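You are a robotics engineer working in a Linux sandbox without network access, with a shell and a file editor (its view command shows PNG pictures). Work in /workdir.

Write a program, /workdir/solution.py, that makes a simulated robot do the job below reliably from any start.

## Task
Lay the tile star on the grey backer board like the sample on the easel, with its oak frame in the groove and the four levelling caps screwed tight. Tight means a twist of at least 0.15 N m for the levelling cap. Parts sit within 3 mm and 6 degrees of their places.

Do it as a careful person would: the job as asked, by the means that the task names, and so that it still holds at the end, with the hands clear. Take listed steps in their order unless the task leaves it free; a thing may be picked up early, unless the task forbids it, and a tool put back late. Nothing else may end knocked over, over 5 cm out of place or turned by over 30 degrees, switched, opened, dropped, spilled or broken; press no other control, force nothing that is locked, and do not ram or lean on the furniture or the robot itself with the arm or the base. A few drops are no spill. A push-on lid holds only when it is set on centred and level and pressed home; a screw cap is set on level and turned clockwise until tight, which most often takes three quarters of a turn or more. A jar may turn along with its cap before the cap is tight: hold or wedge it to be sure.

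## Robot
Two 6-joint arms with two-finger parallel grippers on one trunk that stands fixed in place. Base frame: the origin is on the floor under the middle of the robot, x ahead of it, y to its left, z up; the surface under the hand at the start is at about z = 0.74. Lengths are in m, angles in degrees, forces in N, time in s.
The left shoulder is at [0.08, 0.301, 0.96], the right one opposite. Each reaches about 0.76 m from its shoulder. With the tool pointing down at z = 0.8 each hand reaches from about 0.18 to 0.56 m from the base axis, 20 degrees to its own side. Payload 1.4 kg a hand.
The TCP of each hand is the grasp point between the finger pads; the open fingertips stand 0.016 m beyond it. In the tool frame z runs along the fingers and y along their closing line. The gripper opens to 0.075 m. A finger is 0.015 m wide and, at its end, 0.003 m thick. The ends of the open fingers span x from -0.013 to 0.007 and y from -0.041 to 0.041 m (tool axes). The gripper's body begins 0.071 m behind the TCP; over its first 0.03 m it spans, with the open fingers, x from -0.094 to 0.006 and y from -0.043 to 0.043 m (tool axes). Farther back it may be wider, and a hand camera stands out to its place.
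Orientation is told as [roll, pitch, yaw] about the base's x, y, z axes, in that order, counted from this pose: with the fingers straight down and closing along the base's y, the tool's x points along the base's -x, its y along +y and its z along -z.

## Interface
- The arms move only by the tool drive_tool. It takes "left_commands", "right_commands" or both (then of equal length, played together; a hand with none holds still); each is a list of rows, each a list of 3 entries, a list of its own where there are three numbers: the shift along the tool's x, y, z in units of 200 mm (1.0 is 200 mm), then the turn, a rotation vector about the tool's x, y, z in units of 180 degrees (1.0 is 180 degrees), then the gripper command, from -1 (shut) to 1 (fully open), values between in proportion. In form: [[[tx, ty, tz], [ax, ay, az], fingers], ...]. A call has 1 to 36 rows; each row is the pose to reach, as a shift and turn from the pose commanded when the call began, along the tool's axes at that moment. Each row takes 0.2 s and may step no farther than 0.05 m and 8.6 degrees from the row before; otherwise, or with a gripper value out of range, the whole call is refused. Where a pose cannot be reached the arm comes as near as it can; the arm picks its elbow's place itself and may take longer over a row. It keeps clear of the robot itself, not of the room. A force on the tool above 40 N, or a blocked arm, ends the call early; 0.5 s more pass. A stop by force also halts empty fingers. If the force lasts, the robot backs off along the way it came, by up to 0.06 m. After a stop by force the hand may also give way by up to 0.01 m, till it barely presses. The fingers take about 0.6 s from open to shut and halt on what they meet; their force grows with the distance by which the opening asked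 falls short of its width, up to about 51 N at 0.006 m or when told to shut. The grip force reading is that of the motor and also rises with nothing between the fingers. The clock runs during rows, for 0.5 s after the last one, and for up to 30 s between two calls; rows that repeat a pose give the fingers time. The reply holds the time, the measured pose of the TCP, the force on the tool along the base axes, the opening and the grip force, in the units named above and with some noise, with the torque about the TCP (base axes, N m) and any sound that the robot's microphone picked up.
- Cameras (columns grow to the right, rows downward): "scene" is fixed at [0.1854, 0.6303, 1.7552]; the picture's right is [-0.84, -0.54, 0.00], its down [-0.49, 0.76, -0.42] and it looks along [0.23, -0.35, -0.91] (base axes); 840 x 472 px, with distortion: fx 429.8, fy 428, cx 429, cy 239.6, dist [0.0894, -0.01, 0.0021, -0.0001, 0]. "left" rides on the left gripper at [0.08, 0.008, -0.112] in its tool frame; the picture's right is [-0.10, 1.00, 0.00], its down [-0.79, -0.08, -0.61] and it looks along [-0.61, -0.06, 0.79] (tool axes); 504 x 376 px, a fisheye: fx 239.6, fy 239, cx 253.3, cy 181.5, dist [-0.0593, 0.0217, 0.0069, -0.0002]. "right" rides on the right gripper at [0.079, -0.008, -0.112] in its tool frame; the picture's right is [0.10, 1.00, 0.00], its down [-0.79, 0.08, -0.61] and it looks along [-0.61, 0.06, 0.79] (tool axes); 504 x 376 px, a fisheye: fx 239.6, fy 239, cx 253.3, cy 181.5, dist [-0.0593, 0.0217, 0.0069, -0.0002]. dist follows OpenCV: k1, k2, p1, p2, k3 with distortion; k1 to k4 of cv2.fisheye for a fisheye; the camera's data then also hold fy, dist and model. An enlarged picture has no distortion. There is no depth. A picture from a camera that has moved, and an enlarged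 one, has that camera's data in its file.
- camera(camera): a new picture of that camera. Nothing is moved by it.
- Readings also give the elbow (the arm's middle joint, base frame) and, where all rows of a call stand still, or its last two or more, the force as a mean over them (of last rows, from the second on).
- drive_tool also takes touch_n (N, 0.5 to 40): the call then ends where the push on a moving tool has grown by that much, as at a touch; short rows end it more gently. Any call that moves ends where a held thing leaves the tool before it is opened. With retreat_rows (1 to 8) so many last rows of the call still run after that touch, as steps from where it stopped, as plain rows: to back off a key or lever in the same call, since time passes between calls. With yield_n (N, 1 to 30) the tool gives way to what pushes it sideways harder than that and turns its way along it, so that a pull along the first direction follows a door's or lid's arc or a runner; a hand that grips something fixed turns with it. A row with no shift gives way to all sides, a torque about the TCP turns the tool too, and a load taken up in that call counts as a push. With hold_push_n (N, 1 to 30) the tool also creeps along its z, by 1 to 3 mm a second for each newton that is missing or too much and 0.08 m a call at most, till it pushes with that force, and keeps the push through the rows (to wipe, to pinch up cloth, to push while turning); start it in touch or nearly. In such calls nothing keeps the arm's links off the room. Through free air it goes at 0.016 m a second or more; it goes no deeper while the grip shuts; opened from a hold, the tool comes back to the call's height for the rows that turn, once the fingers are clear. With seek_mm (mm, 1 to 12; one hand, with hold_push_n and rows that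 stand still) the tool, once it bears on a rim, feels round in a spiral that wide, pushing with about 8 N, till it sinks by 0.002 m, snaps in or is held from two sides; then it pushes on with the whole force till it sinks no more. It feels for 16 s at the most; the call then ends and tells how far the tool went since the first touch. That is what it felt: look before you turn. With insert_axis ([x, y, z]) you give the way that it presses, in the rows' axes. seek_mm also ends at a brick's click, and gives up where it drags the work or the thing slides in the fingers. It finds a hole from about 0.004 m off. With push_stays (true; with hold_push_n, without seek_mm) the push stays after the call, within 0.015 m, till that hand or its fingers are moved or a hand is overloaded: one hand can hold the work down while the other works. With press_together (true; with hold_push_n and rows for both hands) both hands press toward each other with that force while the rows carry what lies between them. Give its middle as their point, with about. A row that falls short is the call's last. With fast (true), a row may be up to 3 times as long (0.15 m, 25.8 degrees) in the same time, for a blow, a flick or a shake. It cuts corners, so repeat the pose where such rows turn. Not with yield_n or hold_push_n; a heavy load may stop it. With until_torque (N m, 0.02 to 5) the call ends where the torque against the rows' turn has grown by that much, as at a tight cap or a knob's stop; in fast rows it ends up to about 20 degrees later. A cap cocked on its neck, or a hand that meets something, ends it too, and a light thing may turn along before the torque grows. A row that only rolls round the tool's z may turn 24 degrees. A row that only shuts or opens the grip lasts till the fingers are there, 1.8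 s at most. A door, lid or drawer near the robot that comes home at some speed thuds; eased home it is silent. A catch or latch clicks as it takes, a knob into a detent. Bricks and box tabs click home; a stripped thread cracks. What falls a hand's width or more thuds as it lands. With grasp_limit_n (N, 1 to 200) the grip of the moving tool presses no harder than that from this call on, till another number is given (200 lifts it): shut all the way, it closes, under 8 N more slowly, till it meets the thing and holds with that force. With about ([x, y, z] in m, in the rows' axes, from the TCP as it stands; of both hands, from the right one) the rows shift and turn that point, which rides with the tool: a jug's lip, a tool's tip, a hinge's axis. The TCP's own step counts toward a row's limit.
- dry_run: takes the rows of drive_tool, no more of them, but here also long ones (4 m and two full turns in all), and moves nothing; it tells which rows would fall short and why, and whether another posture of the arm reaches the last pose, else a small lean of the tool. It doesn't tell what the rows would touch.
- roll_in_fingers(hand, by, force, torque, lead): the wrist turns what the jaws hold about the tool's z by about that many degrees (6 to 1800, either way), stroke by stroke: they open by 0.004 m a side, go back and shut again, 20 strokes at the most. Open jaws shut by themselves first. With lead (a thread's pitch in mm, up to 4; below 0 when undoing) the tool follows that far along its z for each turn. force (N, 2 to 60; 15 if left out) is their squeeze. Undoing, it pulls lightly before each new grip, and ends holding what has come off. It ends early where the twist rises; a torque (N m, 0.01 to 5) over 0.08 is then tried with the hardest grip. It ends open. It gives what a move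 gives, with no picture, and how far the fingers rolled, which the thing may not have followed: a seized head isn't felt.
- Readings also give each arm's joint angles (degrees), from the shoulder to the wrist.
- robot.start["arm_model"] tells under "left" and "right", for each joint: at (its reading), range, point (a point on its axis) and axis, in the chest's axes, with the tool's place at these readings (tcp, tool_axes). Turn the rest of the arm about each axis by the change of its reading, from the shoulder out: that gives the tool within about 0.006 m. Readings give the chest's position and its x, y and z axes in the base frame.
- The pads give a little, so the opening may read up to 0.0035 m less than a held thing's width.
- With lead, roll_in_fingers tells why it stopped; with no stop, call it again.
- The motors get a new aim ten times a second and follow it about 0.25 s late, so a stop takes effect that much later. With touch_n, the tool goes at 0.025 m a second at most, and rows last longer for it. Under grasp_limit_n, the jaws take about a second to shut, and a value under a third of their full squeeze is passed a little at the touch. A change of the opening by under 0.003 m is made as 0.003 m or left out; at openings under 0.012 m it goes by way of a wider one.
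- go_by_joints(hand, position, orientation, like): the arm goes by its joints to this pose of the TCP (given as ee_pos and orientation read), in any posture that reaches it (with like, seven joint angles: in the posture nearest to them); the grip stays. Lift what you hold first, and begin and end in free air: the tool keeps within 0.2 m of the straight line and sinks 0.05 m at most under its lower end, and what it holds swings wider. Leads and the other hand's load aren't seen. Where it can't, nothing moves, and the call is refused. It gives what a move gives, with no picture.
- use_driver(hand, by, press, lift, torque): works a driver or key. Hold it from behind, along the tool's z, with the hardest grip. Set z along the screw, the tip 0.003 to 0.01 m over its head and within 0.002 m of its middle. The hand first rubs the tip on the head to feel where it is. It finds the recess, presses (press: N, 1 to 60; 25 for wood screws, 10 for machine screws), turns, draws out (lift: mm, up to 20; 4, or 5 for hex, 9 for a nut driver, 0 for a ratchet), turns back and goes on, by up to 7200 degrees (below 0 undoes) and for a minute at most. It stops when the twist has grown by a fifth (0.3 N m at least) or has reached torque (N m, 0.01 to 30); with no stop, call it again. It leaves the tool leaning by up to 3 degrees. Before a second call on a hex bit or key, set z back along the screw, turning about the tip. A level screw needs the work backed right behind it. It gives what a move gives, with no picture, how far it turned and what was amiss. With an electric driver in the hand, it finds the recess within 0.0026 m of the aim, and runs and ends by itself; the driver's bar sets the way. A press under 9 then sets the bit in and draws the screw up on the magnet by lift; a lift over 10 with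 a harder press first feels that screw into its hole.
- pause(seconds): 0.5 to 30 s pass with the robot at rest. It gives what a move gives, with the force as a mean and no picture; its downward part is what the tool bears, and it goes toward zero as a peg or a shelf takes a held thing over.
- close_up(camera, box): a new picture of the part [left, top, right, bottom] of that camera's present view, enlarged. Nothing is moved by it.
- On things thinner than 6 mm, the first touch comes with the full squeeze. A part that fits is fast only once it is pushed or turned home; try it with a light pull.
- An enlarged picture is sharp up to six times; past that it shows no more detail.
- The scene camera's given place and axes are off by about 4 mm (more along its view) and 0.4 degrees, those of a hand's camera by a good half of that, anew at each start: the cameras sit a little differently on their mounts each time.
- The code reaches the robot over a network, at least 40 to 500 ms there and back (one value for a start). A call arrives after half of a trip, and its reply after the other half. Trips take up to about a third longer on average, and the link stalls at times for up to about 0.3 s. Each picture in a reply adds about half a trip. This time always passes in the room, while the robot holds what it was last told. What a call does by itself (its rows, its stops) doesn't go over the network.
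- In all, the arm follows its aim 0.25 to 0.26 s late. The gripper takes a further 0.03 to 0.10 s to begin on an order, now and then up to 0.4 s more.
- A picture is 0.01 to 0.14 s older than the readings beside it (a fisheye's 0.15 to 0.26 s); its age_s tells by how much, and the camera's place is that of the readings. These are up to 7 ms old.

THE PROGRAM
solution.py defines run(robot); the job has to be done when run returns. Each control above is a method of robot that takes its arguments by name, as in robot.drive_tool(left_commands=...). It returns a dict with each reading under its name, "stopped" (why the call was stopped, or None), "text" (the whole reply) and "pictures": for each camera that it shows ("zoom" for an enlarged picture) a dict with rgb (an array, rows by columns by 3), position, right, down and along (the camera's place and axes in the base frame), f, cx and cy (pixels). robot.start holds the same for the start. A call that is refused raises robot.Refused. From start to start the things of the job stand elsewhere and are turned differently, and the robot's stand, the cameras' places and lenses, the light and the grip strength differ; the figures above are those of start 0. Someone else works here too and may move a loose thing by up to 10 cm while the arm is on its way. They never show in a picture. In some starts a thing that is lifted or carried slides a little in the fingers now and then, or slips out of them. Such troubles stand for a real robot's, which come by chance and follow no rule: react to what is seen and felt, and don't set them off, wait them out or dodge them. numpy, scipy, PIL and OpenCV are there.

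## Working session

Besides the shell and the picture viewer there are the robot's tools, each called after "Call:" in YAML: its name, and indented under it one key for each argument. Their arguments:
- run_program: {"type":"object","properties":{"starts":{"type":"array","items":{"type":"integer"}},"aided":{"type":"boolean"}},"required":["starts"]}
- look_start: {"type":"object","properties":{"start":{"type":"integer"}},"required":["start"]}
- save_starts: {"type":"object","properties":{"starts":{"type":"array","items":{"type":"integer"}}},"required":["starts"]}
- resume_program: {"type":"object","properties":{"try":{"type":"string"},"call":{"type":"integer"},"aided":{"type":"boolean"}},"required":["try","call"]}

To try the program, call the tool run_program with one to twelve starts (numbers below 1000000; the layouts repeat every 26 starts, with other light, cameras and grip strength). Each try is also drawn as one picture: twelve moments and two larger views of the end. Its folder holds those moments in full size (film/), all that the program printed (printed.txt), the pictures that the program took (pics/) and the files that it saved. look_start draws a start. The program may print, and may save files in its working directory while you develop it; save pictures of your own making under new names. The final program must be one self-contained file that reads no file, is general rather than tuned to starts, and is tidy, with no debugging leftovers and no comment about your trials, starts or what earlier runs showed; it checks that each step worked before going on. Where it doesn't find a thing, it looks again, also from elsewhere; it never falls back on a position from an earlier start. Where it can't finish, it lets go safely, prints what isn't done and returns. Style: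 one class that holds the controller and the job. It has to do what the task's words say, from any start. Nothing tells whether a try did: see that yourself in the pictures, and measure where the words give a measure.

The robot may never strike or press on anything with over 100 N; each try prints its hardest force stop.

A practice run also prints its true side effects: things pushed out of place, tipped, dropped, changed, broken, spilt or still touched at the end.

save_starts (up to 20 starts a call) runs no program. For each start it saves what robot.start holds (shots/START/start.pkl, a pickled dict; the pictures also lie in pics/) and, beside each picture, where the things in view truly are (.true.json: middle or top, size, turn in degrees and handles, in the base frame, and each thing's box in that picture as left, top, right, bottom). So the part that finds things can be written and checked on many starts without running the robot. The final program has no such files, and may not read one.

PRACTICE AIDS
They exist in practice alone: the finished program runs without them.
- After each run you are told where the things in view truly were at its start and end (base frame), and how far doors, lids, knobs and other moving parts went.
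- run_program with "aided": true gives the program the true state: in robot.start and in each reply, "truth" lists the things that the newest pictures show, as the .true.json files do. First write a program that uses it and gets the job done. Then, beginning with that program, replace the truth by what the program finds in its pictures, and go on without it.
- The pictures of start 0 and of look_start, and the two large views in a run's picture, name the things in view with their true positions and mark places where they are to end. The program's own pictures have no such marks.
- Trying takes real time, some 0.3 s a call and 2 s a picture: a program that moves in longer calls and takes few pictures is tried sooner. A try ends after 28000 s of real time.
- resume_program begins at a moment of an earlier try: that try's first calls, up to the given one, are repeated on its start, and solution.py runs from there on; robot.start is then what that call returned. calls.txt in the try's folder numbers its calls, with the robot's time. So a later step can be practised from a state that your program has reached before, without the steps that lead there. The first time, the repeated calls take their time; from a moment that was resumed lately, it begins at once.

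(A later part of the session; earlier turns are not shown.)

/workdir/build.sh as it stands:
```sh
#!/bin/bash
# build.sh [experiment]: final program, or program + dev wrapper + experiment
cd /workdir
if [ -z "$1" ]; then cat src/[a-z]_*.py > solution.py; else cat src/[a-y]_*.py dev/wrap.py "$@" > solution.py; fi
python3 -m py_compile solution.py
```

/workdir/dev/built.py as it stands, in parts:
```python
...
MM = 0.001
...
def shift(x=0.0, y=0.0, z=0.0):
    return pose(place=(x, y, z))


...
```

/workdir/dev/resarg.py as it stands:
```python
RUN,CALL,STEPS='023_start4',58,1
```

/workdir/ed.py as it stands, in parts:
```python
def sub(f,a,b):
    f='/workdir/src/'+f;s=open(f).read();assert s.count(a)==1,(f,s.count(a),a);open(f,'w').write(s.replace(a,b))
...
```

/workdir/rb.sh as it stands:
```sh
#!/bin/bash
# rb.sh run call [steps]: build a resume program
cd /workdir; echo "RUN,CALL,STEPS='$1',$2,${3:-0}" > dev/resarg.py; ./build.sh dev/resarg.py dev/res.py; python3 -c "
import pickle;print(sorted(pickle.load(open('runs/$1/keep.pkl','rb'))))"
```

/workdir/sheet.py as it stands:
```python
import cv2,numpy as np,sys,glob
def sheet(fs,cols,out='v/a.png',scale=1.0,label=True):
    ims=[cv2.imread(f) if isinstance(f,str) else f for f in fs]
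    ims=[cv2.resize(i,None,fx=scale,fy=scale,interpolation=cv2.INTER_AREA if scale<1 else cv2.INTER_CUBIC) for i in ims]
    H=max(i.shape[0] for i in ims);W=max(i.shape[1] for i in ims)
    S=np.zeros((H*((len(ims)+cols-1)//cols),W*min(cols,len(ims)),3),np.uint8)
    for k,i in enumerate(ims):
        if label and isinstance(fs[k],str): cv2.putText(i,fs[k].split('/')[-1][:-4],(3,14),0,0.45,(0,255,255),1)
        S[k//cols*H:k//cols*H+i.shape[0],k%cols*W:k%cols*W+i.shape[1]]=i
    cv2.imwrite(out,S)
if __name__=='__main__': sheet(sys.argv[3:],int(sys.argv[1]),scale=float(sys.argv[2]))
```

```bash
cd /workdir && cat src/e_plan.py
```

```text
    # ---- Keeping clear ----

    def obstacles(self, *ignored):
        """The blocks that stand on the table or beside it. Laid tiles count smaller, as a finger goes between them."""
        blocks = self.easel_blocks() + [self.board_block(), block(np.eye(4), (-0.1, -0.44, 0), (0.165, 0.44, 0.865))]
        laid = [part.pose for part in self.parts if part.placed and part.kind in TILES]
        blocks += [block(frame, (-0.023, -0.023, 0), (0.023, 0.023, 0.01)) for frame in [self.board, *laid]]
        for quarter in range(4):
            cross = self.board @ pose(rz(quarter * np.pi / 2)) @ shift(PITCH / 2, PITCH / 2)
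            blocks += [block(cross, np.array(half) * [-MM, -MM, 0], np.array(half) * MM)
                       for half in ((13, 1.8, 5), (1.8, 13, 5), (3, 3, 22))]
            blocks.append(block(cross @ shift(83 * MM, 83 * MM), (-0.006, -0.006, 0), (0.006, 0.006, 0.005)))
        return blocks + [part_block(part.kind, part.pose) for part in self.parts
                         if not (part.placed and part.kind in TILES or any(part is other for other in ignored))]

    def clearance(self, hand, tool, opening, blocks, load=()):
        """The least gap between the blocks and an arm, with the points of a load given in the tool's frame."""
        fingers = FINGER_POINTS[:, :3] + np.outer(FINGER_POINTS[:, 3], [0, opening / 2, 0])
        bulk = np.r_[PALM_POINTS, apply(self.arms[hand].mount, CAMERA_POINTS)]
        points = apply(tool, np.r_[fingers, bulk, np.reshape(load, (-1, 3))])
        margins = np.r_[0.03 * (TIP - fingers[:, 2]), np.full(len(bulk), 3 * MM), np.zeros(len(load))]
        joints = arm_chain(hand, arm_joints(hand, tool)[0])[0]
        links = np.r_[np.linspace(joints[2], joints[3], 5), joints[4:5], [apply(tool, [-0.044, 0, -0.13])]]
        points, margins = np.r_[points, links], np.r_[margins, np.full(len(links), 0.045)]
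        least = (points[:, 2] - TABLE - margins + 5 * MM * (np.arange(len(points)) < len(fingers))).min()
        for tall in (True, False):
            near = [each for each in blocks if (each[1].max() > 0.11) == tall
                    and (tall or np.linalg.norm(each[0][:3, 3] - tool[:3, 3]) < 0.3)]
            low = tall | (points[:, 2] - margins < TABLE + 0.07)
            least = min(least, (gaps(points[low], near) - margins[low]).min(initial=1.0))
        return least

    def route(self, hand, goal, opening, load=(), ignored=()):
        """Poses through which a swing to the goal keeps clear of everything, or None."""
        start, blocks = self.true_tool(hand), self.obstacles(*ignored)
        need = min(8 * MM, *(0.7 * self.clearance(hand, end, opening, blocks, load) for end in (start, goal)))

        def drawn_back(tool, rise, back):
            return shift(*UP * rise - rz(self.bearing(hand, tool[:3, 3]))[:, 0] * back) @ tool

        def clear(first, second):
            q = [arm_joints(hand, tool)[0] for tool in (first, second)]
            count = int(max(np.linalg.norm((second - first)[:3, 3]) / 0.02, np.abs(q[1] - q[0]).max() / 0.1)) + 2
            return self.ease(hand, second) > -3 * MM and all(
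                self.clearance(hand, arm_chain(hand, between)[2], opening, blocks, load) >= need
                for between in np.linspace(*q, count + 1)[1:])

        ways = [[]] + [[drawn_back(start, rise, out), drawn_back(goal, rise, back)]
                       for rise in (0.015, 0.04, 0.08, 0.14) for out, back in product((0, 0.06, 0.15), repeat=2)]
        for way in ways:
            stops = [start, *way, goal]
            if all(clear(*leg) for leg in zip(stops, stops[1:])):
                return stops[1:]
        return None

    # ---- Planning ----

    def grasps(self, kind):
        """The ways to hold a part, cheapest first: the tool's pose in its frame as it is taken, and once it hangs."""
        leans = np.array([0, 10, 20, 28, 36, 42, 47, 50]) * DEG
        if kind == "strip":
            ways = product(leans, np.array([-70, -45, -22, 0, 22, 45, 70, 85]) * MM,
                           np.array([0, -12, 12, -24, 24, -36, 36]) * DEG, (0, 2))
        elif kind == "cap":
            ways = product(leans, [0], [0], np.arange(0, 4, 0.25))
        else:
            ways = product(leans, np.array([0, 17]) * MM, [0], range(4))
        result = []
        for lean, back, roll, quarter in ways:
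            tool = self.tool_pose((-back, 0, 0), 0, lean) @ shift(-3 * MM * np.sin(lean), 0, -TIP)
            tool = shift(z=GRIP_HEIGHT[kind] - apply(tool, [6.1 * MM, 0, TIP])[2]) @ tool
            turn = pose(rz(quarter * np.pi / 2))
            result.append(SimpleNamespace(
                tool=turn @ turned(rx(roll), SIZE[kind] * [0, 0, 0.75]) @ tool, grip=turn @ tool,
                way=(lean, back, quarter % (4 / SYMMETRY[kind])), plain=not roll and quarter < 4 / SYMMETRY[kind],
                cost=(lean / (45 * DEG)) ** 2 + (roll / (12 * DEG)) ** 2 + (back / 0.3 / SIZE[kind][0]) ** 2))
        return sorted(result, key=lambda grasp: grasp.cost)

    def strain(self, hand, tools, opening, blocks, slack=0.0):
        """What it costs to bring a hand to these poses: more near the limits, and infinite where it cannot be done."""
        ease = room = 1.0
        for tool in tools:
            ease = min(ease, self.ease(hand, tool))
            if ease < -slack or tool[1, 3] * SIDE[hand] < -0.2:
                return np.inf
        for tool in tools:
            room = min(room, self.clearance(hand, tool, opening, blocks))
            if room < 1 * MM - slack:
                return np.inf
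        return 1.5 * np.exp(-ease / 0.015) + 4 * np.exp(-room / 0.0025)

    def table_strain(self, hand, kind, tool, blocks):
        """The cost of taking or leaving a part on the table, and the opening that suits."""
        tools = [shift(z=rise) @ tool for rise in (0, 0.015, HOVER)]
        cost = self.strain(hand, tools, OPENING[kind], blocks)
        narrow = OPENING[kind] - 9 * MM
        if cost <= 0.5 or self.ease(hand, tool) < 0:
            return cost, OPENING[kind]
        return min((cost, OPENING[kind]), (0.5 + self.strain(hand, tools, narrow, blocks), narrow))

    def filled(self, kind, quarter):
        return any(slot.part and (slot.kind, slot.quarter) == (kind, quarter % 4) for slot in self.slots)

    def seating(self, slot, grip, tilt, attempt=0):
        """The steps that bring a held part home: its pose and the force on it in the slot's frame, and the rows."""
        if slot.kind == "strip":
            return self.strip_seating(slot, tilt)
        return self.cap_seating(attempt) if slot.kind == "cap" else self.tile_seating(slot, grip)

    @staticmethod
    def cap_seating(attempt):
        """Rub a cap over its stem till it drops on, and start its thread. Each attempt aims a little elsewhere."""
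        aside = rz(2.4 * attempt)[:, 0] * np.sqrt(attempt) * 0.7 * MM
        steps = [(pose(rz(20 * DEG), aside + rise * UP), 0 * UP, rows) for rise, rows in ((0.024, 0), (0.012, 4))]
        for k in range(9):
            way = rz(k * np.pi / 4)[:, 0]
            steps.append((pose(rz((20 - 3 * k) * DEG), aside + 1.2 * MM * way + 0.009 * UP), 0.4 * way - UP, 1 + (k == 0)))
        return steps + [(pose(rz(-turn * DEG), THREAD * UP), -3 * UP, 3) for turn in (10, 20)]

    def tile_seating(self, slot, grip):
        """Set a tile down short of the spacers and slide it up to them; one between two spacers goes in edge first."""
        x, y, z = np.eye(3)
        outward = x if slot.kind == "blue" else x + y
        pinched = np.round(np.abs(grip[:3, 1])) * (0.7 if slot.kind == "green" else -0.7 * x)
        fence = sum((rz(k * np.pi / 2)[:, 0] for k in range(1 if slot.kind == "blue" else 2)
                     if self.filled("strip", slot.quarter + k)), np.zeros(3))
        short, home = shift(*(3.5 * outward - 2.5 * fence) * MM), shift(*-0.6 * MM * outward)
        entry = short @ shift(y=3.5 * MM) @ turned(rx(6.5 * DEG), -0.028 * y) if slot.kind == "blue" else short
        steps = [(shift(z=0.028) @ entry, 0 * z, 0), (shift(z=0.007) @ entry, 0 * z, 5)]
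        if fence.any():
            dipped = entry @ turned(Rotation.from_rotvec(np.cross(z, fence) * 6.5 * DEG).as_matrix(), 0.028 * fence)
            way = ((13, -4.5, 4), (13, 1, 3), (2, 0.5, 4)) if slot.kind == "blue" else ((8, -4.5, 4), (1, -3.5, 3), (0, 0.5, 4))
            steps = [(shift(*(rise * z + out * fence) * MM) @ dipped, 0 * z, rows)
                     for rise, out, rows in ((27, -4.5, 0), *way)]
        steps += [(entry, -1.2 * z, 4), (entry, -1.5 * z, 1)]
        if slot.kind == "blue":
            steps += [(shift(y=-4.1 * MM) @ entry, -1.5 * z - 2.5 * y, 5), (shift(y=-0.6 * MM) @ short, -2 * z - 2 * y, 4)]
        return steps + [(home, -1.5 * z - 3 * outward, 5), (home, -1.2 * z - 0.3 * outward + pinched, 2)]

    def strip_seating(self, slot, tilt):
        """Dip a strip's inner edge into the groove, slide it up to the tiles, which squares them, and press it home.

        Where its tail meets another strip, the tail goes in first. Where reach is short it stays tilted.
        Unless it is steeply tilted, the last step pulls it outward, which only a strip in the groove withstands.
        """
        x, y, z = np.eye(3)
        tilted = turned(rx(-tilt), 0.006 * y)
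        upright = tilted if tilt > STRIP_TILTS[0] else shift()
        boxed = self.filled("strip", slot.quarter - 1)
        entry = shift(3.5 * MM) @ turned(ry(-1.5 * DEG), -0.095 * x) @ tilted if boxed else shift(-2 * MM) @ tilted
        aside, rest = (-8, 5 - 6 * np.sin(tilt)) if self.filled("blue", slot.quarter) else (-3, 4)
        steps = [(shift(0, out * MM, rise * MM) @ entry, force, rows) for out, rise, force, rows in (
            (aside, 30, 0 * z, 0), (aside, 12, 0 * z, 4), (aside, rest, -1.0 * z, 4), (0, 3, -1.5 * z + 4 * y, 7),
            (0, 0, -3.5 * z + 2 * y, 4))]
        if boxed:
            steps += [(shift(-4 * MM) @ entry, -2 * z + y - 3.5 * x, 5), (tilted, -4 * z + y - 2 * x, 4)]
        else:
            steps += [(upright, -1.5 * z + 3 * x, 5), (upright, -4 * z + y + x, 4)]
        if tilt > STRIP_TILTS[1]:
            return steps + [(upright, -2 * z + y, 3)]
        return steps + [(upright, -4 * z - y, 4), (upright, -1.5 * z - 3 * y, 5)]

    def ending(self, hand, grip, slots, blocks, slack=0.0):
        """The easiest way to bring a part that is held so into one of the slots, or None."""
        options = []
        for slot in slots:
            frame, count = self.board @ slot.frame, SYMMETRY[slot.kind]
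            tilts = [0.0]
            if slot.kind == "strip":
                tilts = STRIP_TILTS if slot.early and not self.filled("blue", slot.quarter) else STRIP_TILTS[:2]
            for turn, tilt in product(np.arange(count) * 2 * np.pi / count, tilts):
                alike = pose(rz(turn)) @ grip
                if self.ease(hand, frame @ pose(rx(-tilt)) @ alike) > -5 * MM - slack:
                    steps = self.seating(slot, alike, tilt)[::-1]
                    tools = [frame @ step @ alike for step, _, _ in steps[:-1:len(steps) // 5 + 1] + steps[-1:]]
                    cost = (tilt / (12 * DEG)) ** 2 + self.strain(hand, tools, RELEASE[slot.kind], blocks, slack)
                    cost += slot.kind == "strip" and self.filled("strip", slot.quarter - 1)
                    options.append(SimpleNamespace(hand=hand, grip=alike, cost=cost, slot=slot, tilt=tilt))
        return min((option for option in options if option.cost < np.inf), key=lambda option: option.cost, default=None)

    def direct_way(self, parts, slots):
        """The cheapest way to pick one of the parts up so that it can be seated without letting go, or None."""
        blocks, around = self.obstacles(), [self.obstacles(part) for part in parts]
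        best, least, endings = None, np.inf, {}
        for grasp, hand in product(self.grasps(parts[0].kind), SIDE):
            if grasp.cost >= least:
                break
            for part, others in zip(parts, around):
                if endings.get((hand, grasp.way), True) is None:
                    break
                cost, opening = self.table_strain(hand, part.kind, part.pose @ grasp.tool, others)
                if cost + grasp.cost < least:
                    if (hand, grasp.way) not in endings:
                        endings[hand, grasp.way] = self.ending(hand, grasp.grip, slots, blocks)
                    ending = endings[hand, grasp.way]
                    if ending and cost + grasp.cost + ending.cost < least:
                        least = cost + grasp.cost + ending.cost
                        best = SimpleNamespace(hand=hand, part=part, tool=grasp.tool, grip=grasp.grip, opening=opening)
        return best

    def beginnings(self, part, count=6):
        """The easiest ways to pick a part up."""
        blocks, result = self.obstacles(part), []
        for grasp, hand in product(self.grasps(part.kind), SIDE):
            if len(result) == count and grasp.cost > result[-1].cost:
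                break
            cost, opening = self.table_strain(hand, part.kind, part.pose @ grasp.tool, blocks)
            if cost < np.inf:
                result.append(SimpleNamespace(hand=hand, part=part, tool=grasp.tool, grip=grasp.grip, opening=opening,
                                              cost=cost + grasp.cost))
                result = sorted(result, key=lambda start: start.cost)[:count]
        return result

    def sweeps(self, slot):
        """The ways to turn a cap on its stem: hand, grip, and the yaws from which and to which a stroke goes."""
        blocks, frame, result = self.obstacles(slot.part), self.board @ slot.frame, []
        for hand, grasp in product(SIDE, self.grasps("cap")):
            if grasp.plain:
                yaws = self.bearing(hand, frame[:3, 3]) - yaw_of(frame) + np.arange(70, -71, -10) * DEG
                free = "".join("+" if self.strain(hand, [frame @ pose(rz(yaw), rise * UP) @ grasp.grip for rise in (0, 0.015)],
                                                  0.036, blocks) < 2 else " " for yaw in yaws)
                run = max(free.split(), key=len, default="")
                if len(run) > 3:
                    result.append(SimpleNamespace(hand=hand, grip=grasp.grip, first=yaws[free.index(run)],
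                                                  span=(len(run) - 1) * 10 * DEG, cost=20 / len(run) + grasp.cost))
        return result

    def facing(self, hand, kind, frame, grip):
        """Of the grips that are alike on a part at this pose, the one that points most nearly away from the arm."""
        step = 2 * np.pi / SYMMETRY[kind]
        off = yaw_of(frame @ grip @ pose(DOWN)) - self.bearing(hand, frame[:3, 3])
        return pose(rz(-step * round(off / step))) @ grip

    def room_for(self, kind, frame, blocks):
        """The gap between a part at this pose and the blocks; below zero where it leaves the known tabletop."""
        points = apply(frame, FOOTPRINT[kind])
        local = apply(inverse(self.board), points)[:, :2]
        inside = np.all((local >= self.extent[0]) & (local <= self.extent[1]))
        return gaps(points, blocks).min() if inside else -1.0

    def spots(self, part, shunned=None):
        """Free poses on the table for a part, with their costs: roomy and handy ones first."""
        blocks, result = self.obstacles(part), []
        yaws = np.arange(0, 360 / SYMMETRY[part.kind], 30) * DEG
        for x, y in product(*(np.arange(low, high, 0.025) for low, high in self.extent.T)):
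            place = apply(self.board, (x, y, 3 * MM - BED_HEIGHT))
            reach = np.hypot(place[0] - 0.06, abs(place[1]) - 0.3)
            if not 0.22 < reach < 0.6 or gaps(place[None], blocks)[0] < 0.03:
                continue
            cost = ((reach - 0.4) / 0.15) ** 2 + np.linalg.norm(place - part.pose[:3, 3]) / 0.4
            if shunned is not None:
                cost += 20 * np.exp(-np.linalg.norm(place - shunned) / 0.1) + 20 * np.exp(-np.hypot(x, y) / 0.1)
            for yaw in yaws:
                room = self.room_for(part.kind, flat(place, TABLE, yaw), blocks)
                if room > 0.012:
                    result.append((cost + 3 * np.exp(-room / 0.02), flat(place, TABLE, yaw)))
        return sorted(result, key=lambda spot: spot[0])

    def staging(self, part, holds, endings=(), shunned=None):
        """Where to set a part down from one of the holds, so that it can be taken again for one of the endings."""
        blocks, options = self.obstacles(part), []

        def easiest(ways, frame):
            grips = [self.facing(way.hand, part.kind, frame, way.grip) for way in ways]
            costs = [self.table_strain(way.hand, part.kind, frame @ grip, blocks)[0] + way.cost
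                     for way, grip in zip(ways, grips)]
            return min(zip(costs, ways, grips), key=lambda option: option[0], default=(0.0,))

        for cost, frame in self.spots(part, shunned):
            cost += easiest(endings, frame)[0]
            if cost < np.inf:
                more, hold, grip = easiest(holds, frame)
                if more < np.inf:
                    options.append(SimpleNamespace(hold=hold, frame=frame, grip=grip, cost=cost + more))
            if len(options) == 40:
                break
        return min(options, key=lambda option: option.cost, default=None)

    def endings(self, slots, count=4, bare=False):
        """For each hand, the easiest ways to seat a part in one of the slots; with bare, as if no parts lay about."""
        blocks, result = self.obstacles(*self.loose() * bare), []
        for hand in SIDE:
            best = []
            for grasp in self.grasps(slots[0].kind):
                if grasp.plain and (len(best) < count or grasp.cost < best[-1].cost):
                    ending = self.ending(hand, grasp.grip, slots, blocks)
                    if ending:
                        ending.cost += grasp.cost
                        best = sorted(best + [ending], key=lambda option: option.cost)[:count]
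            result += best
        return result

    def slides(self, part):
        """Ways for a part to slide to where it is freer and nearer: cost, the point to press on, and its poses.

        A strip is drawn almost lengthwise, so that it stays standing.
        """
        top, blocks, result = UP * SIZE[part.kind][2], self.obstacles(part), []
        if part.kind == "strip":
            moves = [(top + [end * 0.08, 0, 0], end * rz(angle)[:, 0], angle / 6)
                     for end, angle in product((1, -1), np.array([0, 8, -8, 16, -16]) * DEG)]
        else:
            ways = [rz(yaw_of(self.board) - yaw_of(part.pose) + angle)[:, 0] for angle in np.arange(0, 360, 15) * DEG]
            moves = [(top + way * 0.28 * (SIZE[part.kind][0] - 0.015), way, 0.0) for way in ways]
        least = min(gaps(apply(part.pose, FOOTPRINT[part.kind]), blocks).min() - 2 * MM, 5 * MM)
        for point, way, turn in moves:
            poses = [part.pose]
            for count in range(1, 11):
                poses = poses + [poses[-1] @ shift(*way * 0.02) @ turned(rz(turn), point)]
                room = self.room_for(part.kind, poses[-1], blocks)
                if room < least:
                    break
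                x, y, _ = apply(poses[-1], point)
                beyond = max(np.hypot(x - 0.06, abs(y) - 0.3) - 0.59, 0)
                if count > 1:
                    result.append((beyond / 0.02 + max(0.035 - room, 0) / 0.008 + count / 8, point, poses))
        return sorted(result, key=lambda slide: slide[0])

    def dragging(self, part):
        """How to draw a part that cannot be picked up under the shut fingertips, or None."""
        blocks = self.obstacles(part)
        corners = np.array(list(product((-5 * MM, 6.1 * MM), (-2.9 * MM, 2.9 * MM), (TIP,))))
        stances = list(product(SIDE, np.array([0, 20, 35, 45, 52, 58]) * DEG, np.array([0, 90, -90]) * DEG,
                               np.array([0, 25, -25]) * DEG))
        options = []
        for cost, point, poses in self.slides(part):
            if options and cost > min(option.cost for option in options) - 1:
                break
            place = apply(part.pose, point)
            for hand, lean, spin, yaw in stances:
                turn = rz(self.bearing(hand, place) + yaw) @ ry(-lean) @ rz(spin) @ DOWN
                tips = corners @ turn.T
                grip = inverse(part.pose) @ pose(turn, place - tips[tips[:, 2] < tips[:, 2].min() + 0.1 * MM].mean(0))
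                tools = [shift(z=0.02) @ each @ grip for each in (poses[0], poses[-1])] + [each @ grip for each in poses[::-2]]
                total = cost + (lean / (60 * DEG)) ** 2 + self.strain(hand, [poses[0] @ grip] + tools, 0.0, blocks)
                if total < np.inf:
                    options.append(SimpleNamespace(hand=hand, part=part, grip=grip, point=point, poses=poses, cost=total))
        return min(options, key=lambda option: option.cost, default=None)
```

```bash
cd /workdir && cat src/g_hold.py src/h_job.py src/z_run.py dev/wrap.py dev/all.py dev/res.py
```

```text
    # ---- Handling parts ----

    def go(self, hand, goal, opening=None):
        """Bring a hand to a pose on a clear way, with its fingers at an opening unless they hold something."""
        for other, arm in self.arms.items():
            if other != hand and not arm.parked:
                self.park(other)
        arm = self.arms[hand]
        held = arm.held
        load = apply(held.pose, PART_POINTS[held.part.kind]) if held else ()
        way = self.route(hand, goal, arm.opening if held else max(opening, arm.opening), load, [held and held.part])
        if way is None:
            raise Setback("there is no clear way")
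        arm.parked = False
        self.swing(hand, way, None if held else 2 * opening / OPEN - 1)
        if np.linalg.norm((self.true_tool(hand) - goal)[:3, 3]) > 0.012:
            raise Setback("the hand did not get there")

    def lift(self, hand, height=HOVER):
        tool = self.true_tool(hand)
        self.slide(hand, [shift(z=rise) @ tool for rise in (0.012, height)], pace=5 * MM)

    def look_at(self, hand, kind):
        return self.look(hand, WIDE_VIEW if kind == "strip" else NEAR_VIEW, margin=7)

    def find_again(self, hand, part):
        """The pose of a part just below the hand. Where it is not there, its surroundings are put in doubt."""
        view = self.look_at(hand, part.kind)
        found = self.refit(view, part)
        self.robot.say('seen', round(found.score, 2), round(found.share, 2), tw(inverse(part.pose) @ found.pose))
        if not found.good or self.pattern_differs(view, part.kind, found.pose):
            self.forget(part)
            self.doubts.append(part.pose[:3, 3])
            self.lift(hand, 0.025)
            raise Setback("a part is not where it was")
        part.pose = flat(found.pose[:2, 3], part.pose[2, 3], yaw_of(found.pose))
        return found.pose

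    def pick(self, start):
        """Take a part and lift it."""
        hand, part = start.hand, start.part
        arm = self.arms[hand]
        self.go(hand, shift(z=HOVER) @ part.pose @ start.tool, start.opening)
        seen = self.find_again(hand, part)
        self.slide(hand, [shift(z=SIZE[part.kind][2] - GRIP_HEIGHT[part.kind] + 5 * MM) @ seen @ start.tool], pace=6 * MM)
        self.slide(hand, [seen @ start.tool], pace=3 * MM)
        self.robot.say('down', ((self.true_tool(hand) - seen @ start.tool)[:3, 3] / MM).round(1))
        if (self.true_tool(hand) - seen @ start.tool)[2, 3] < 3 * MM:
            self.set_fingers(hand, 0.0)
        if abs(arm.opening - HELD_OPENING[part.kind]) > 2.5 * MM:
            self.set_fingers(hand, start.opening)
            self.lift(hand)
            self.doubts.append(part.pose[:3, 3])
            raise Setback("the fingers did not get hold")
        off = to_twist(inverse(self.true_tool(hand)) @ seen @ start.tool) * [0, 1, 0, 1, 0, 1]
        taken = from_twist(off) @ inverse(start.grip)
        arm.held = SimpleNamespace(part=part, pose=taken, taken=taken, plain=inverse(start.grip))
        self.slide(hand, [shift(z=0.012) @ seen @ start.tool, shift(z=HOVER) @ seen @ start.tool], pace=6 * MM)

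    def rename_grip(self, hand, grip):
        """Count the held part's frame so that the tool has about this pose in it, as far as its symmetry allows."""
        held = self.arms[hand].held
        step = 2 * np.pi / SYMMETRY[held.part.kind]
        turn = pose(rz(-step * round(yaw_of(grip @ held.pose) / step)))
        held.pose, held.taken, held.plain = held.pose @ turn, held.taken @ turn, held.plain @ turn

    def let_go(self, hand, opening):
        arm = self.arms[hand]
        frame, part = self.true_tool(hand) @ arm.held.pose, arm.held.part
        arm.held = None
        self.set_fingers(hand, opening)
        self.lift(hand)
        return part, frame

    def put_down(self, hand, spot):
        """Set the held part on a free spot of the table."""
        held = self.arms[hand].held
        self.rename_grip(hand, spot.grip)
        grip = inverse(held.pose)
        if self.table_strain(hand, held.part.kind, spot.frame @ grip, self.obstacles(held.part))[0] == np.inf:
            grip = spot.grip
        self.go(hand, shift(z=HOVER) @ spot.frame @ grip)
        self.bear(hand, grip, [(shift(z=0.008) @ spot.frame, 0 * UP, 5), (spot.frame, -1.5 * UP, 4),
                               (spot.frame, -1.0 * UP, 1)])
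        part, frame = self.let_go(hand, OPENING[held.part.kind] - 9 * MM)
        part.pose = flat(frame[:2, 3], TABLE, yaw_of(frame))
        self.find_again(hand, part)

    def put_aside(self, hand):
        held = self.arms[hand].held
        spot = self.staging(held.part, [SimpleNamespace(hand=hand, grip=inverse(held.plain), cost=0.0)])
        if spot is None:
            raise Unfinished("there is no room to set a part down")
        self.put_down(hand, spot)

    def drag(self, way):
        """Press the shut fingertips on a part and draw it along."""
        hand, part = way.hand, way.part
        self.go(hand, shift(z=0.02) @ part.pose @ way.grip, 0.0)
        before = part.pose
        found = self.refit(self.look_at(hand, part.kind), part)
        self.robot.say('drag', round(found.score, 2), round(found.share, 2), tw(inverse(part.pose) @ found.pose))
        if found.share > 0.4 and not found.good:
            self.doubts.append(before[:3, 3])
            raise Setback("a part is not where it was")
        start = found.pose if found.share > 0.4 else before
        poses = [start @ inverse(before) @ each @ shift(*way.point) for each in way.poses]
        steps = [(shift(z=0.006) @ poses[0], 0 * UP, 4), (poses[0], -3 * UP, 4)]
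        steps += [(second, unit((second - first)[:3, 3]) - 3 * UP, 3) for first, second in zip(poses, poses[1:])]
        self.bear(hand, shift(*-way.point) @ way.grip, steps + [(poses[-1], -2 * UP, 2)])
        frame = self.true_tool(hand) @ inverse(way.grip)
        part.pose = flat(frame[:2, 3], TABLE, yaw_of(frame))
        self.doubts.append(part.pose[:3, 3])
        self.lift(hand, 0.025)

    def seat(self, hand, slots):
        """Bring the held part home in the easiest of the slots, and let go."""
        held = self.arms[hand].held
        part = held.part
        ending = self.ending(hand, inverse(held.plain), slots, self.obstacles(part))
        if ending is None:
            raise Setback("the part cannot be seated as it is held")
        slot = ending.slot
        self.robot.say('SEAT', part.kind, slot.quarter, hand, round(np.arccos(-ending.grip[2, 2]) / DEG), round(ending.tilt / DEG), round(ending.cost, 1))
        self.rename_grip(hand, ending.grip)
        self.go(hand, self.board @ slot.frame @ self.seating(slot, ending.grip, ending.tilt)[0][0] @ inverse(held.pose))
        for attempt in range(10 if part.kind == "cap" else 3):
            view = self.look_at(hand, part.kind)
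            if not self.fit_held(view):
                raise Setback("the part sits awry in the fingers")
            frame, grip = self.fit_board(view) @ slot.frame, inverse(held.pose)
            if not self.ending(hand, grip, [slot], self.obstacles(part), slack=4 * MM):
                raise Setback("the part has slid too far in the fingers")
            steps = [(frame @ step, frame[:3, :3] @ force, rows)
                     for step, force, rows in self.seating(slot, grip, ending.tilt, attempt)]
            self.slide(hand, [steps[0][0] @ grip], pace=4 * MM)
            self.bear(hand, grip, steps[1:])
            miss = inverse(steps[-1][0]) @ self.true_tool(hand) @ held.pose
            self.robot.say('miss', tw(miss))
            if self.is_home(part.kind, miss):
                break
            self.slide(hand, [shift(z=0.012) @ self.true_tool(hand), steps[0][0] @ grip], pace=5 * MM)
        else:
            self.suspect = True
            raise Setback("the part does not go home")
        if part.kind == "strip":
            self.relax(hand)
        if ending.tilt > STRIP_TILTS[1]:
            self.stand_up(hand, frame, ending.tilt)
        else:
            self.let_go(hand, RELEASE[part.kind])
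        slot.part, part.placed, self.inspected = part, True, False
        part.pose = self.board @ slot.frame @ shift(z=THREAD * (part.kind == "cap"))
        view = self.look_at(hand, part.kind)
        board = self.fit_board(view)
        fits = [(each, self.fit_laid(view, board, each)) for each in self.slots if each.part and not each.tight]
        self.robot.say('END', *[f"{each.kind[0]}{each.quarter}:{found.score:.2f}/{found.share:.1f}/{found.miss / MM:.1f}" + (str(tw(inverse(each.part.pose) @ found.pose)) if each is slot else '') for each, found in fits if found.share > 0.5 or each is slot])
        self.suspect = any(found.share > 0.5 and not found.in_place for _, found in fits)

    @staticmethod
    def is_home(kind, miss):
        """Whether a part that misses its last step by this much has gone home."""
        gone = apply(miss, FOOTPRINT[kind]) - FOOTPRINT[kind]
        if kind == "strip":
            return gone[:, 2].mean() < 3.2 * MM and gone[:, 2].max() < 4.5 * MM and np.abs(gone[:, 1]).max() < 8 * MM
        return gone[:, 2].max() < 2.8 * MM and np.abs(miss[:2, 3]).max() < 6 * MM

    def stand_up(self, hand, frame, tilt):
        """Let go of a strip that leans in the groove, and push it upright with the inner finger."""
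        self.arms[hand].held = None
        self.set_fingers(hand, 19 * MM)
        tool = shift(*frame[:3, 1] * -(4 + 10 * np.sin(tilt)) * MM) @ self.true_tool(hand)
        pivot = apply(tool, [0, 0, TIP])
        self.slide(hand, [turned(Rotation.from_rotvec(frame[:3, 0] * -2 * DEG).as_matrix(), pivot) @ tool], pace=1.5 * MM)
        self.lift(hand)

    def tighten(self, slot):
        """Turn a cap clockwise, stroke by stroke, till two strokes in a row end on the twist asked for."""
        sweep = min(self.sweeps(slot), key=lambda option: option.cost, default=None)
        if sweep is None:
            raise Unfinished("a cap cannot be reached to turn it")
        hand, grip, rows = sweep.hand, sweep.grip, int(sweep.span / (7 * DEG)) + 1
        self.go(hand, self.board @ slot.frame @ pose(rz(sweep.first), 0.022 * UP) @ grip, RELEASE["cap"])
        frame = self.fit_board(self.look_at(hand, "cap")) @ slot.frame
        stops = 0
        while stops < 2 and slot.turned < 1.6 * THREAD_TURN:
            rise = (1 * MM + THREAD * max(1 - slot.turned / THREAD_TURN, 0)) * UP
            first, last = (frame @ pose(rz(yaw), rise) for yaw in (sweep.first, sweep.first - sweep.span))
            self.slide(hand, [first @ grip], pace=13 * MM if slot.turned else 4 * MM)
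            self.set_fingers(hand, 0.0)
            reply = self.bear(hand, grip, [(last, -1.0 * UP, rows)], until_torque=TIGHT)
            gone = sweep.span - to_twist(inverse(last @ grip) @ self.true_tool(hand))[:3] @ grip[2, :3]
            slot.turned += gone
            stops = stops * (gone < 25 * DEG) + 1 if reply["stopped"] else 0
            if stops: self.robot.say('stop', round(gone / DEG), round(slot.turned / DEG), self.arms[hand].opening)
            self.relax(hand)
            self.set_fingers(hand, RELEASE["cap"])
        self.lift(hand, 0.025)
        if stops < 2:
            raise Unfinished("a cap does not get tight")
        slot.tight, slot.part.pose = True, self.board @ slot.frame

    # ---- The job ----

    def open_slots(self):
        """The slots whose turn it is. A strip that is tilted in goes before the tiles.

        The strips go in clockwise from the far one, which leaves their tails free; far caps go first.
        """
        def rank(slot):
            within = {"strip": -slot.quarter % 4, "cap": slot.quarter in (1, 2)}.get(slot.kind, 0)
            return (-1, 0) if slot.early else (list(SLOT).index(slot.kind), within)

        slots = [slot for slot in self.slots if not slot.part]
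        return [slot for slot in slots if rank(slot) == min(map(rank, slots))]

    def clear_away(self, place, spared=None):
        """Move the loose part that is most in the way of reaching a place."""
        def hindrance(part):
            base = np.array([0.06, 0.3 * np.sign(place[1]), place[2]])
            return gaps(place + unit(base - place) * np.array([[0], [0.05], [0.1]]), [part_block(part.kind, part.pose)]).min()

        for part in sorted(self.loose(), key=hindrance)[:5]:
            starts = part.cleared < 2 and part is not spared and self.beginnings(part)
            spot = starts and self.staging(part, starts, shunned=place)
            if spot:
                part.cleared += 1
                self.robot.say('CLEAR', part.kind, part.pose[:2, 3], spot.frame[:2, 3])
                self.pick(spot.hold)
                return self.put_down(spot.hold.hand, spot)
        raise Unfinished("there is no way to get at a part or at its place")

    def fill(self, slots):
        """Seat a part in one of the slots, or else do what has to come before that."""
        kind = slots[0].kind
        for distance in (0.0, 0.04):
            self.search(kind, distance)
        parts = self.loose(kind)
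        if not parts:
            raise Unfinished(f"a {NAME[kind]} was not found")
        start = self.direct_way(parts, slots)
        if start:
            self.pick(start)
            return self.seat(start.hand, slots)
        endings = self.endings(slots)
        if not endings:
            return self.clear_away((self.board @ slots[0].frame)[:3, 3])
        for part in parts:
            starts = self.beginnings(part)
            spot = starts and self.staging(part, starts, endings)
            if spot:
                self.robot.say('STAGE', part.kind, part.pose[:2, 3], spot.frame[:2, 3], round(spot.cost, 1))
                self.pick(spot.hold)
                return self.put_down(spot.hold.hand, spot)
        for part in parts:
            way = self.dragging(part)
            if way:
                self.robot.say('DRAG', part.kind, part.pose[:2, 3], way.poses[-1][:2, 3], round(np.arccos(-(part.pose @ way.grip)[2, 2]) / DEG), round(way.cost, 1))
                return self.drag(way)
        return self.clear_away(parts[0].pose[:3, 3], parts[0])

    def inspect(self):
        """Look over the board from two sides. Parts that are not in their places count as loose again."""
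        views = [self.view_of(self.board[:3, 3], 0.13, spin) for spin in (25 * DEG, -45 * DEG)]
        boards = [self.fit_board(view) for view in views]
        self.inspected, self.suspect, out = True, False, []
        for slot in (slot for slot in self.slots if slot.part and not slot.tight):
            fits = [self.fit_laid(view, board, slot) for view, board in zip(views, boards)]
            out.append(f"{slot.kind[0]}{slot.quarter}:" + ",".join(f"{f.score:.2f}/{f.share:.1f}/{f.miss / MM:.1f}" for f in fits))
            fits = [found for found in fits if found.share > 0.3]
            if fits and not any(found.in_place for found in fits):
                found = max(fits, key=lambda fit: fit.score)
                part, slot.part, slot.turned = slot.part, None, 0.0
                part.placed, part.pose = False, found.pose
                if not found.there:
                    self.forget(part)
                    self.doubts.append(part.pose[:3, 3])
                print(f"A {NAME[slot.kind]} is not in its place")
        self.robot.say('INSPECT', *out)

    def step(self):
        """Do the next thing. Tells whether there was anything left to do."""
        slots = self.open_slots()
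        holding = [hand for hand, arm in self.arms.items() if arm.held]
        slack = [slot for slot in self.slots if slot.kind == "cap" and slot.part and not slot.tight]
        capless = not any(self.filled("cap", quarter) for quarter in range(4))
        if holding:
            self.put_aside(holding[0])
        elif self.doubts:
            self.take_stock(self.view_of(np.r_[self.doubts.pop()[:2], TABLE]))
        elif slack:
            self.tighten(slack[0])
        elif self.suspect or not self.inspected and (not slots or slots[0].kind == "cap" and capless):
            self.inspect()
        elif slots:
            self.fill(slots)
        else:
            return False
        return True

    def work(self):
        """Work step by step, and plan anew after each setback."""
        setbacks = 0
        for _ in range(150):
            try:
                self.robot.keep(self)
                if not self.step():
                    return
            except (Setback, self.robot.Refused) as setback:
                setbacks += 1
                print(f"Setback: {setback}")
                if setbacks > 6:
                    break
        raise Unfinished("too much went wrong")

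    def choose_early_strips(self):
        for slot in self.slots:
            slot.early = slot.kind == "strip" and not self.endings([slot], 1, bare=True)

    def do_job(self):
        try:
            self.get_ready()
            self.choose_early_strips()
            self.work()
        except Unfinished as reason:
            print(f"Not finished: {reason}")
        for hand in SIDE:
            if not self.arms[hand].parked:
                self.park(hand)


def run(robot):
    TileStar(robot).do_job()


# ======== dev wrapper ========
import sys, pickle, time, traceback, copy
class Log:
    def __init__(s,robot): s.r=robot;s.L=[];s.Refused=robot.Refused;s.start=robot.start;s.add('start',{},robot.start);s.base=0;s.C={};s.S=[];s.T=[]
    def add(s,n,k,r):
        d={a:b for a,b in r.items() if a not in('pictures',)}
        d['pictures']={c:{a:b for a,b in p.items() if a!='rgb'} for c,p in r.get('pictures',{}).items()}
        s.L.append((n,k,d))
    def __getattr__(s,n):
        def f(**k):
            r=getattr(s.r,n)(**k);s.add(n,k,r);return r
        return f
    def say(s,*a): s.T.append(' '.join(map(str,(s.ncalls(),*a))))
    def note(s,**k): s.L.append(('note',k,{}))
    def ncalls(s): return s.base+sum(n not in('note','start') for n,_,_ in s.L)
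    def state(s,J): return pickle.dumps({k:([] if k=='sightings' else v) for k,v in J.__dict__.items() if k not in('robot','last') and not callable(v)})
    def keep(s,J,tag=''): s.C[s.ncalls()]=(tag,s.state(J))
    def restore(s,run,call):
        J=TileStar.__new__(TileStar);J.__dict__.update(pickle.loads(pickle.load(open(f'/workdir/runs/{run}/keep.pkl','rb'))[call][1]));J.robot=s;s.base=call;return J
    def save(s): open('say.txt','w').write('\n'.join(s.T)+'\n');pickle.dump(s.L,open('log.pkl','wb'));pickle.dump(s.C,open('keep.pkl','wb'));pickle.dump(s.S,open('snaps.pkl','wb'))
_look=TileStar.look
def _logged_look(J,hand,box=WIDE_VIEW,margin=11):
    v=_look(J,hand,box,margin);rb=J.robot;rb.S.append((rb.ncalls(),sys._getframe(1+(margin!=11)).f_code.co_name,hand,dict(rb.L[-1][2]['pictures']['zoom'],margin=margin),rb.state(J)));return v
TileStar.look=_logged_look
_follow=TileStar.follow
def _logged_follow(J,hand,path,grips=None,springs=None,**k):
    a=J.arms[hand];q0=a.q;c0=arm_joints(hand,a.aim)[0];r=_follow(J,hand,path,grips,springs,**k)
    if not springs and a.in_sync: J.robot.note(tag='follow',hand=hand,q0=q0,c0=c0,path=np.array(path),cmd=arm_joints(hand,a.aim)[0],q=a.q,held=a.held and a.held.part.kind)
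    if r['stopped'] and 'torque grew' not in r['stopped'] or 'out of reach' in r['text']: J.robot.say('STOP',r['stopped'],[l[:150] for l in r['text'].split('\n') if 'reach' in l])
    if 'sound' in r['text'] or 'crack' in r['text']: J.robot.say('SOUND',[l for l in r['text'].split('\n') if 'sound' in l or 'crack' in l])
    return r
TileStar.follow=_logged_follow
np.set_printoptions(precision=2,suppress=True,linewidth=200)
def tw(T): return (to_twist(T)[[3,4,5,0,1,2]]/[MM,MM,MM,DEG,DEG,DEG]).round(1)
def run(robot):
    global print
    rb=Log(robot);print=lambda *a:(rb.say('!!',*a),sys.stdout.write(' '.join(map(str,(rb.ncalls(),*a)))+'\n'))
    try: main(rb)
    finally: rb.save()
def main(rb):
    TileStar(rb).do_job()
def main(rb):
    J=rb.restore(RUN,CALL)
    try:
        if STEPS:
            for k in range(STEPS):
                rb.keep(J)
                try: J.step()
                except Setback as e: print('Setback',e)
        else: J.work()
    except Unfinished as e: print('Not finished',e)
```

```bash
cd /workdir && cat runs/025_start4/say.txt; cat tr.py; OMP_NUM_THREADS=1 python3 tr.py 025_start4 62 76 strip 0; cat runs/025_start4/calls.txt | tail -20; cat dev/off.py
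```

```text
60 seen 0.82 1.0 [ 0.4  0.  -3.1  0.   0.   0.1]
62 down [-1.6  0.5  0.2]
64 SEAT strip 0 right 42 20 4.2
66 held 0.93 0.93 [0.2 0.5 1.  0.1 0.8 0.2]
66 board 0.87 0.56 [ 4.1  0.5 -0.8 -0.1  0.5 -0.1]
68 miss [11.7 -2.6  1.9 -0.7 -1.4  0.4]
73 board 0.93 0.2 [ 5.1  2.6 -3.4 -0.2  1.1 -0. ]
73 END s0:0.89/0.9/17.8[16.6 -5.1  3.8 -1.1 -0.2  0.1]
# tr.py run first last kind quarter: tool pose/force per call in a slot's frame
from dev.off import *
run,a,b=sys.argv[1],int(sys.argv[2]),int(sys.argv[3]);get,idx=snaps(run)
k=min(range(len(idx)),key=lambda k:abs(idx[k][0]-a));J,v=get(k);hand=sys.argv[6] if len(sys.argv)>6 else v.hand
F=J.board@[s for s in J.slots if (s.kind,s.quarter)==(sys.argv[4],int(sys.argv[5]))][0].frame
L=[l for l in pickle.load(open(f'/workdir/runs/{run}/log.pkl','rb')) if l[0] not in('note','start')];base=idx[-1][0]-max(i+1 for i,l in enumerate(L) if l[0]=='close_up')
held=J.arms[hand].held;np.set_printoptions(precision=1)
for i in range(a,b+1):
    n,k_,r=L[i-1-base]
    if hand+'_ee_pos' not in r or n=='close_up': continue
    J.note_joints(hand,arm_joints(hand,J.tool_reading(r,hand))[0]);T=inverse(F)@J.true_tool(hand)
    print(i,n[:5],tw(T@held.pose) if held else T[:3,3]*1e3,'F',F[:3,:3].T@r[hand+'_contact_force'],'open',r[hand+'_opening'],r[hand+'_grasp_force'],r['stopped'])
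62 drive [-311.8  145.1   18.2] F [3.  7.5 1.8] open 0.0335 0.0 None
63 drive [-312.   143.8   16.5] F [1.3 0.7 0.2] open 0.011 50.2 None
64 drive [-311.8  143.9   50.5] F [ 0.1 -0.3 -1. ] open 0.011 50.6 None
65 drive [-32.8  10.7  58.2] F [-1.   2.7 -0.1] open 0.011 50.4 None
67 drive [-34.4  13.2  36.8] F [-0.1  0.8 -0.7] open 0.011 50.3 None
68 drive [-19.8   4.   30.4] F [ 3.2 -4.5  1.3] open 0.011 50.3 None
69 drive [-18.9   2.8  30.9] F [-1.2  7.1  1. ] open 0.011 49.5 None
70 drive [-18.5   2.6  32.5] F [-0.5  2.5  1. ] open 0.019 0.0 None
71 drive [-18.6  -4.8  33. ] F [-1.5 11.2  1.3] open 0.019 0.0 None
72 drive [-18.6  -3.2  62.9] F [-0.1 -4.9  0.3] open 0.019 0.0 None
54 97.8 s drive_tool
55 97.9 s close_up
56 101.4 s drive_tool
57 101.5 s close_up
58 104.1 s drive_tool
59 111.7 s drive_tool
60 111.8 s close_up
61 113.8 s drive_tool
62 115.7 s drive_tool
63 117.0 s drive_tool
64 119.3 s drive_tool
65 123.4 s drive_tool
66 123.6 s close_up
67 125.3 s drive_tool
68 132.4 s drive_tool
69 133.5 s drive_tool
70 134.6 s drive_tool
71 136.4 s drive_tool
72 138.9 s drive_tool
73 139.1 s close_up
# offline helpers: build the class from src and feed it logged pictures
import sys,glob,os,pickle,json,time
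sys.path.insert(0,'/workdir')
from sheet import sheet
_src=''.join(open(f).read() for f in sorted(glob.glob('/workdir/src/[a-y]_*.py')))
open('/workdir/dev/built.py','w').write(_src+'\ndef tw(T): return (to_twist(T)[[3,4,5,0,1,2]]/[MM,MM,MM,DEG,DEG,DEG]).round(1)\n')
from dev.built import *
np.set_printoptions(precision=4,suppress=True,linewidth=200)
def load(run):
    run=(glob.glob(f'/workdir/runs/{run}') or sorted(glob.glob(f'/workdir/runs/{run}*')))[0]
    L=pickle.load(open(run+'/log.pkl','rb'))
    fs=[f for f in sorted(glob.glob(run+'/pics/*.png'),key=lambda f:int(f.split('/')[-1].split('_')[0])) if '/000_' not in f]
    k=0
    for n,a,r in L[1:]:
        for c,p in r.get('pictures',{}).items():
            p['file']=fs[k];k+=1
    return L
class Fake:
    def __init__(s,L): s.start=L[0][2];s.next=None
    def say(s,*a): s.said=a
    def keep(s,*a): pass
    Refused=KeyError
    def close_up(s,**k):
        p=dict(s.next);p['rgb']=cv2.imread(p['file'])[:,:,::-1].copy();return {'pictures':{'zoom':p}}
def views(run):
    L=load(run);rb=Fake(L);J=TileStar(rb);V=[]
    for n,a,r in L[1:]:
        for h in SIDE:
            if h+'_ee_pos' in r: J.note_joints(h,arm_joints(h,J.tool_reading(r,h))[0]);J.arms[h].opening=r[h+'_opening']
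        if n=='close_up' and a['camera'] in SIDE:
            rb.next=r['pictures']['zoom'];v=J.look(a['camera']);v.file=rb.next['file'];V.append(v)
    return J,V
def truth(s):
    T={}
    for f in glob.glob(f'/workdir/shots/{s%26}/pics/*.true.json'):
        for t in json.load(open(f))['things']: T[tuple(t['centre'])]=t
    return [({'b':'blue','g':'green','o':'strip','l':'cap'}[t['name'][0]],np.array(t['centre']),t['yaw']) for t in T.values()]
def draw(J,v,items,mask=True):
    im=np.clip(v.rgb*1.15,0,255).astype(np.uint8)[:,:,::-1].copy()
    if mask: im[cv2.morphologyEx(v.free,cv2.MORPH_GRADIENT,np.ones((2,2),np.uint8))>0]=(255,128,0)
    for E,T,txt in items:
        X=apply(inverse(J.camera_of(v))@T,E[:,0]);u=J.project(v,X)
        for p in u[X[:,2]>.02]: cv2.circle(im,tuple(np.round(np.clip(p,-999,999)*8).astype(int).tolist()),8,(0,255,255),-1,cv2.LINE_AA,3)
        cv2.putText(im,txt,tuple(np.clip(u.mean(0),5,470).astype(int).tolist()),0,0.5,(255,0,255),1)
    return im
def tagged(run):
    J,V=views(run);L=load(run);tags=[a['tag'] for n,a,r in L if n=='note' and 'tag' in a]
    for v,t in zip(V,tags): v.tag=t
    return J,V
def recal(J,V):
    for v in V:
        if v.tag=='board0':
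            f=J.spot_board(v)
            if J.board is None: J.board=pose(rz(yaw_of(f.pose)),[*f.pose[:2,3],0.757])
            J.add_sighting(v,f);J.calibrate(5)
        if v.tag=='board':
            f=J.fit(v,EDGES['board'],J.board,[2*DEG]*3+[8*MM]*3,reach=10*MM)
            if f.score>0.7: J.add_sighting(v,f);J.calibrate()
        if v.tag=='finger': J.fit_fingers(v)
        if v.tag=='easel' and J.easel is None: J.easel=J.spot_easel(v).pose
def dataset():
    D=pickle.load(open('/workdir/v/D.pkl','rb'))
    for J,V in D.values():
        for v in V: v.rgb=v.rgb.astype(np.float32)
    return D

def snaps(run):
    run=f'/workdir/runs/{run}';S=pickle.load(open(run+'/snaps.pkl','rb'))
    fs=sorted(glob.glob(run+'/pics/*zoom.png'),key=lambda f:int(f.split('/')[-1].split('_')[0]))[-len(S):]
    def get(k):
        n,fn,hand,p,st=S[k];J=TileStar.__new__(TileStar);J.__dict__.update(pickle.loads(st));J.robot=Fake([(0,0,0)]);J.robot.next=dict(p,file=fs[k]);v=J.look(hand,margin=p.get('margin',11));v.file=fs[k];v.call=n;v.fn=fn;return J,v
    return get,[(s[0],s[1]) for s in S]
def grid(ims,cols=3,w=420,name='v/a.png'):
    ims=[cv2.resize(im,(w,w),interpolation=cv2.INTER_AREA) for im in ims];ims+=[ims[0]*0]*(-len(ims)%cols)
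    cv2.imwrite('/workdir/'+name,np.vstack([np.hstack(ims[k:k+cols]) for k in range(0,len(ims),cols)]))
def layout(s):
    J=TileStar(Fake([(0,0,pickle.load(open(f'/workdir/shots/{s}/start.pkl','rb')))]));(x,y),T=pickle.load(open('/workdir/v/layouts.pkl','rb'))[s]
    x,y={1:(.565,.01),8:(.465,-.04)}.get(s,(x,y));J.board=flat((x,y),TABLE+BED_HEIGHT,0);J.easel=pose(ry(-60*DEG),(x+.282,y,.7565+.141))
    for a in J.arms.values(): a.error[:]=0
    J.parts=[SimpleNamespace(kind=k,number=i,cleared=0,placed=False,pose=flat(c,TABLE,yaw*DEG+{'blue':np.pi/2}.get(k,0))) for i,(k,c,yaw) in enumerate(T)]
    return J
def topview(J,title='',sc=420,extra=()):
    im=np.full((int(.75*sc),int(1.3*sc),3),235,np.uint8);px=lambda P:np.c_[(.65-P[:,1])*sc,(.92-P[:,0])*sc].astype(np.int32)
    def box(b,col): F,h=b;cv2.fillConvexPoly(im,cv2.convexHull(px(apply(F,np.array(list(product((-1,1),repeat=3)))*h))),col)
    for b in J.easel_blocks()[::-1]: box(b,(150,190,210) if b[0][2,3]<.8 else (200,215,225))
    box(J.board_block(),(160,160,160))
    for p in J.parts:
        box(part_block(p.kind,p.pose),{'blue':(200,60,0),'green':(0,150,0),'strip':(0,80,140),'cap':(0,0,220)}[p.kind])
    for P in extra: cv2.polylines(im,[px(np.array(P))],False,(255,0,255),1)
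    for y in(.3,-.3): cv2.circle(im,tuple(px(np.array([[.06,y]]))[0].tolist()),int(.69*sc),(0,0,0))
    cv2.putText(im,title,(5,20),0,.6,(0,0,0));cv2.rectangle(im,(0,0),im.shape[1::-1],(0,0,0));return imTraceback (most recent call last):
  File "/workdir/tr.py", line 9, in <module>
    n,k_,r=L[i-1-base]
           ~^^^^^^^^^^
IndexError: list index out of range
```

```bash
cd /workdir && cat ed.py && python3 - <<'E'
from ed import *
sub('e_plan.py',"if boxed else shift(-2 * MM) @ tilted","if boxed else shift(-6.5 * MM) @ tilted")
sub('e_plan.py',"steps += [(upright, -1.5 * z + 3 * x, 5), (upright, -4 * z + y + x, 4)]","steps += [(upright, -2 * z + 3 * x, 7), (upright, -4 * z + y + 2 * x, 4)]")
sub('g_hold.py',"return gone[:, 2].mean() < 3.2 * MM and gone[:, 2].max() < 4.5 * MM and np.abs(gone[:, 1]).max() < 8 * MM","return gone[:, 2].mean() < 3.2 * MM and np.all(np.abs(gone) < np.array([7, 8, 4.5]) * MM)")
E
./rb.sh 023_start4 58 0
```

```text
def sub(f,a,b):
    f='/workdir/src/'+f;s=open(f).read();assert s.count(a)==1,(f,s.count(a),a);open(f,'w').write(s.replace(a,b))
def meth(f,name,new):
    import re
    f='/workdir/src/'+f;s=open(f).read();m=re.search(r'(    @staticmethod\n)?    def '+name+r'\(.*?(?=\n\n    (def |@static|# ----)|\n*\Z)',s,re.S);assert m,name
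    open(f,'w').write(s[:m.start()]+new.strip('\n')+s[m.end():])
[58, 74, 78, 92, 106, 110, 117, 120, 127, 130, 141, 154, 159, 193, 226, 259, 292]
```

```bash
cd /workdir && ./rb.sh 023_start4 58 8 >/dev/null
```

```text
(no output)
```

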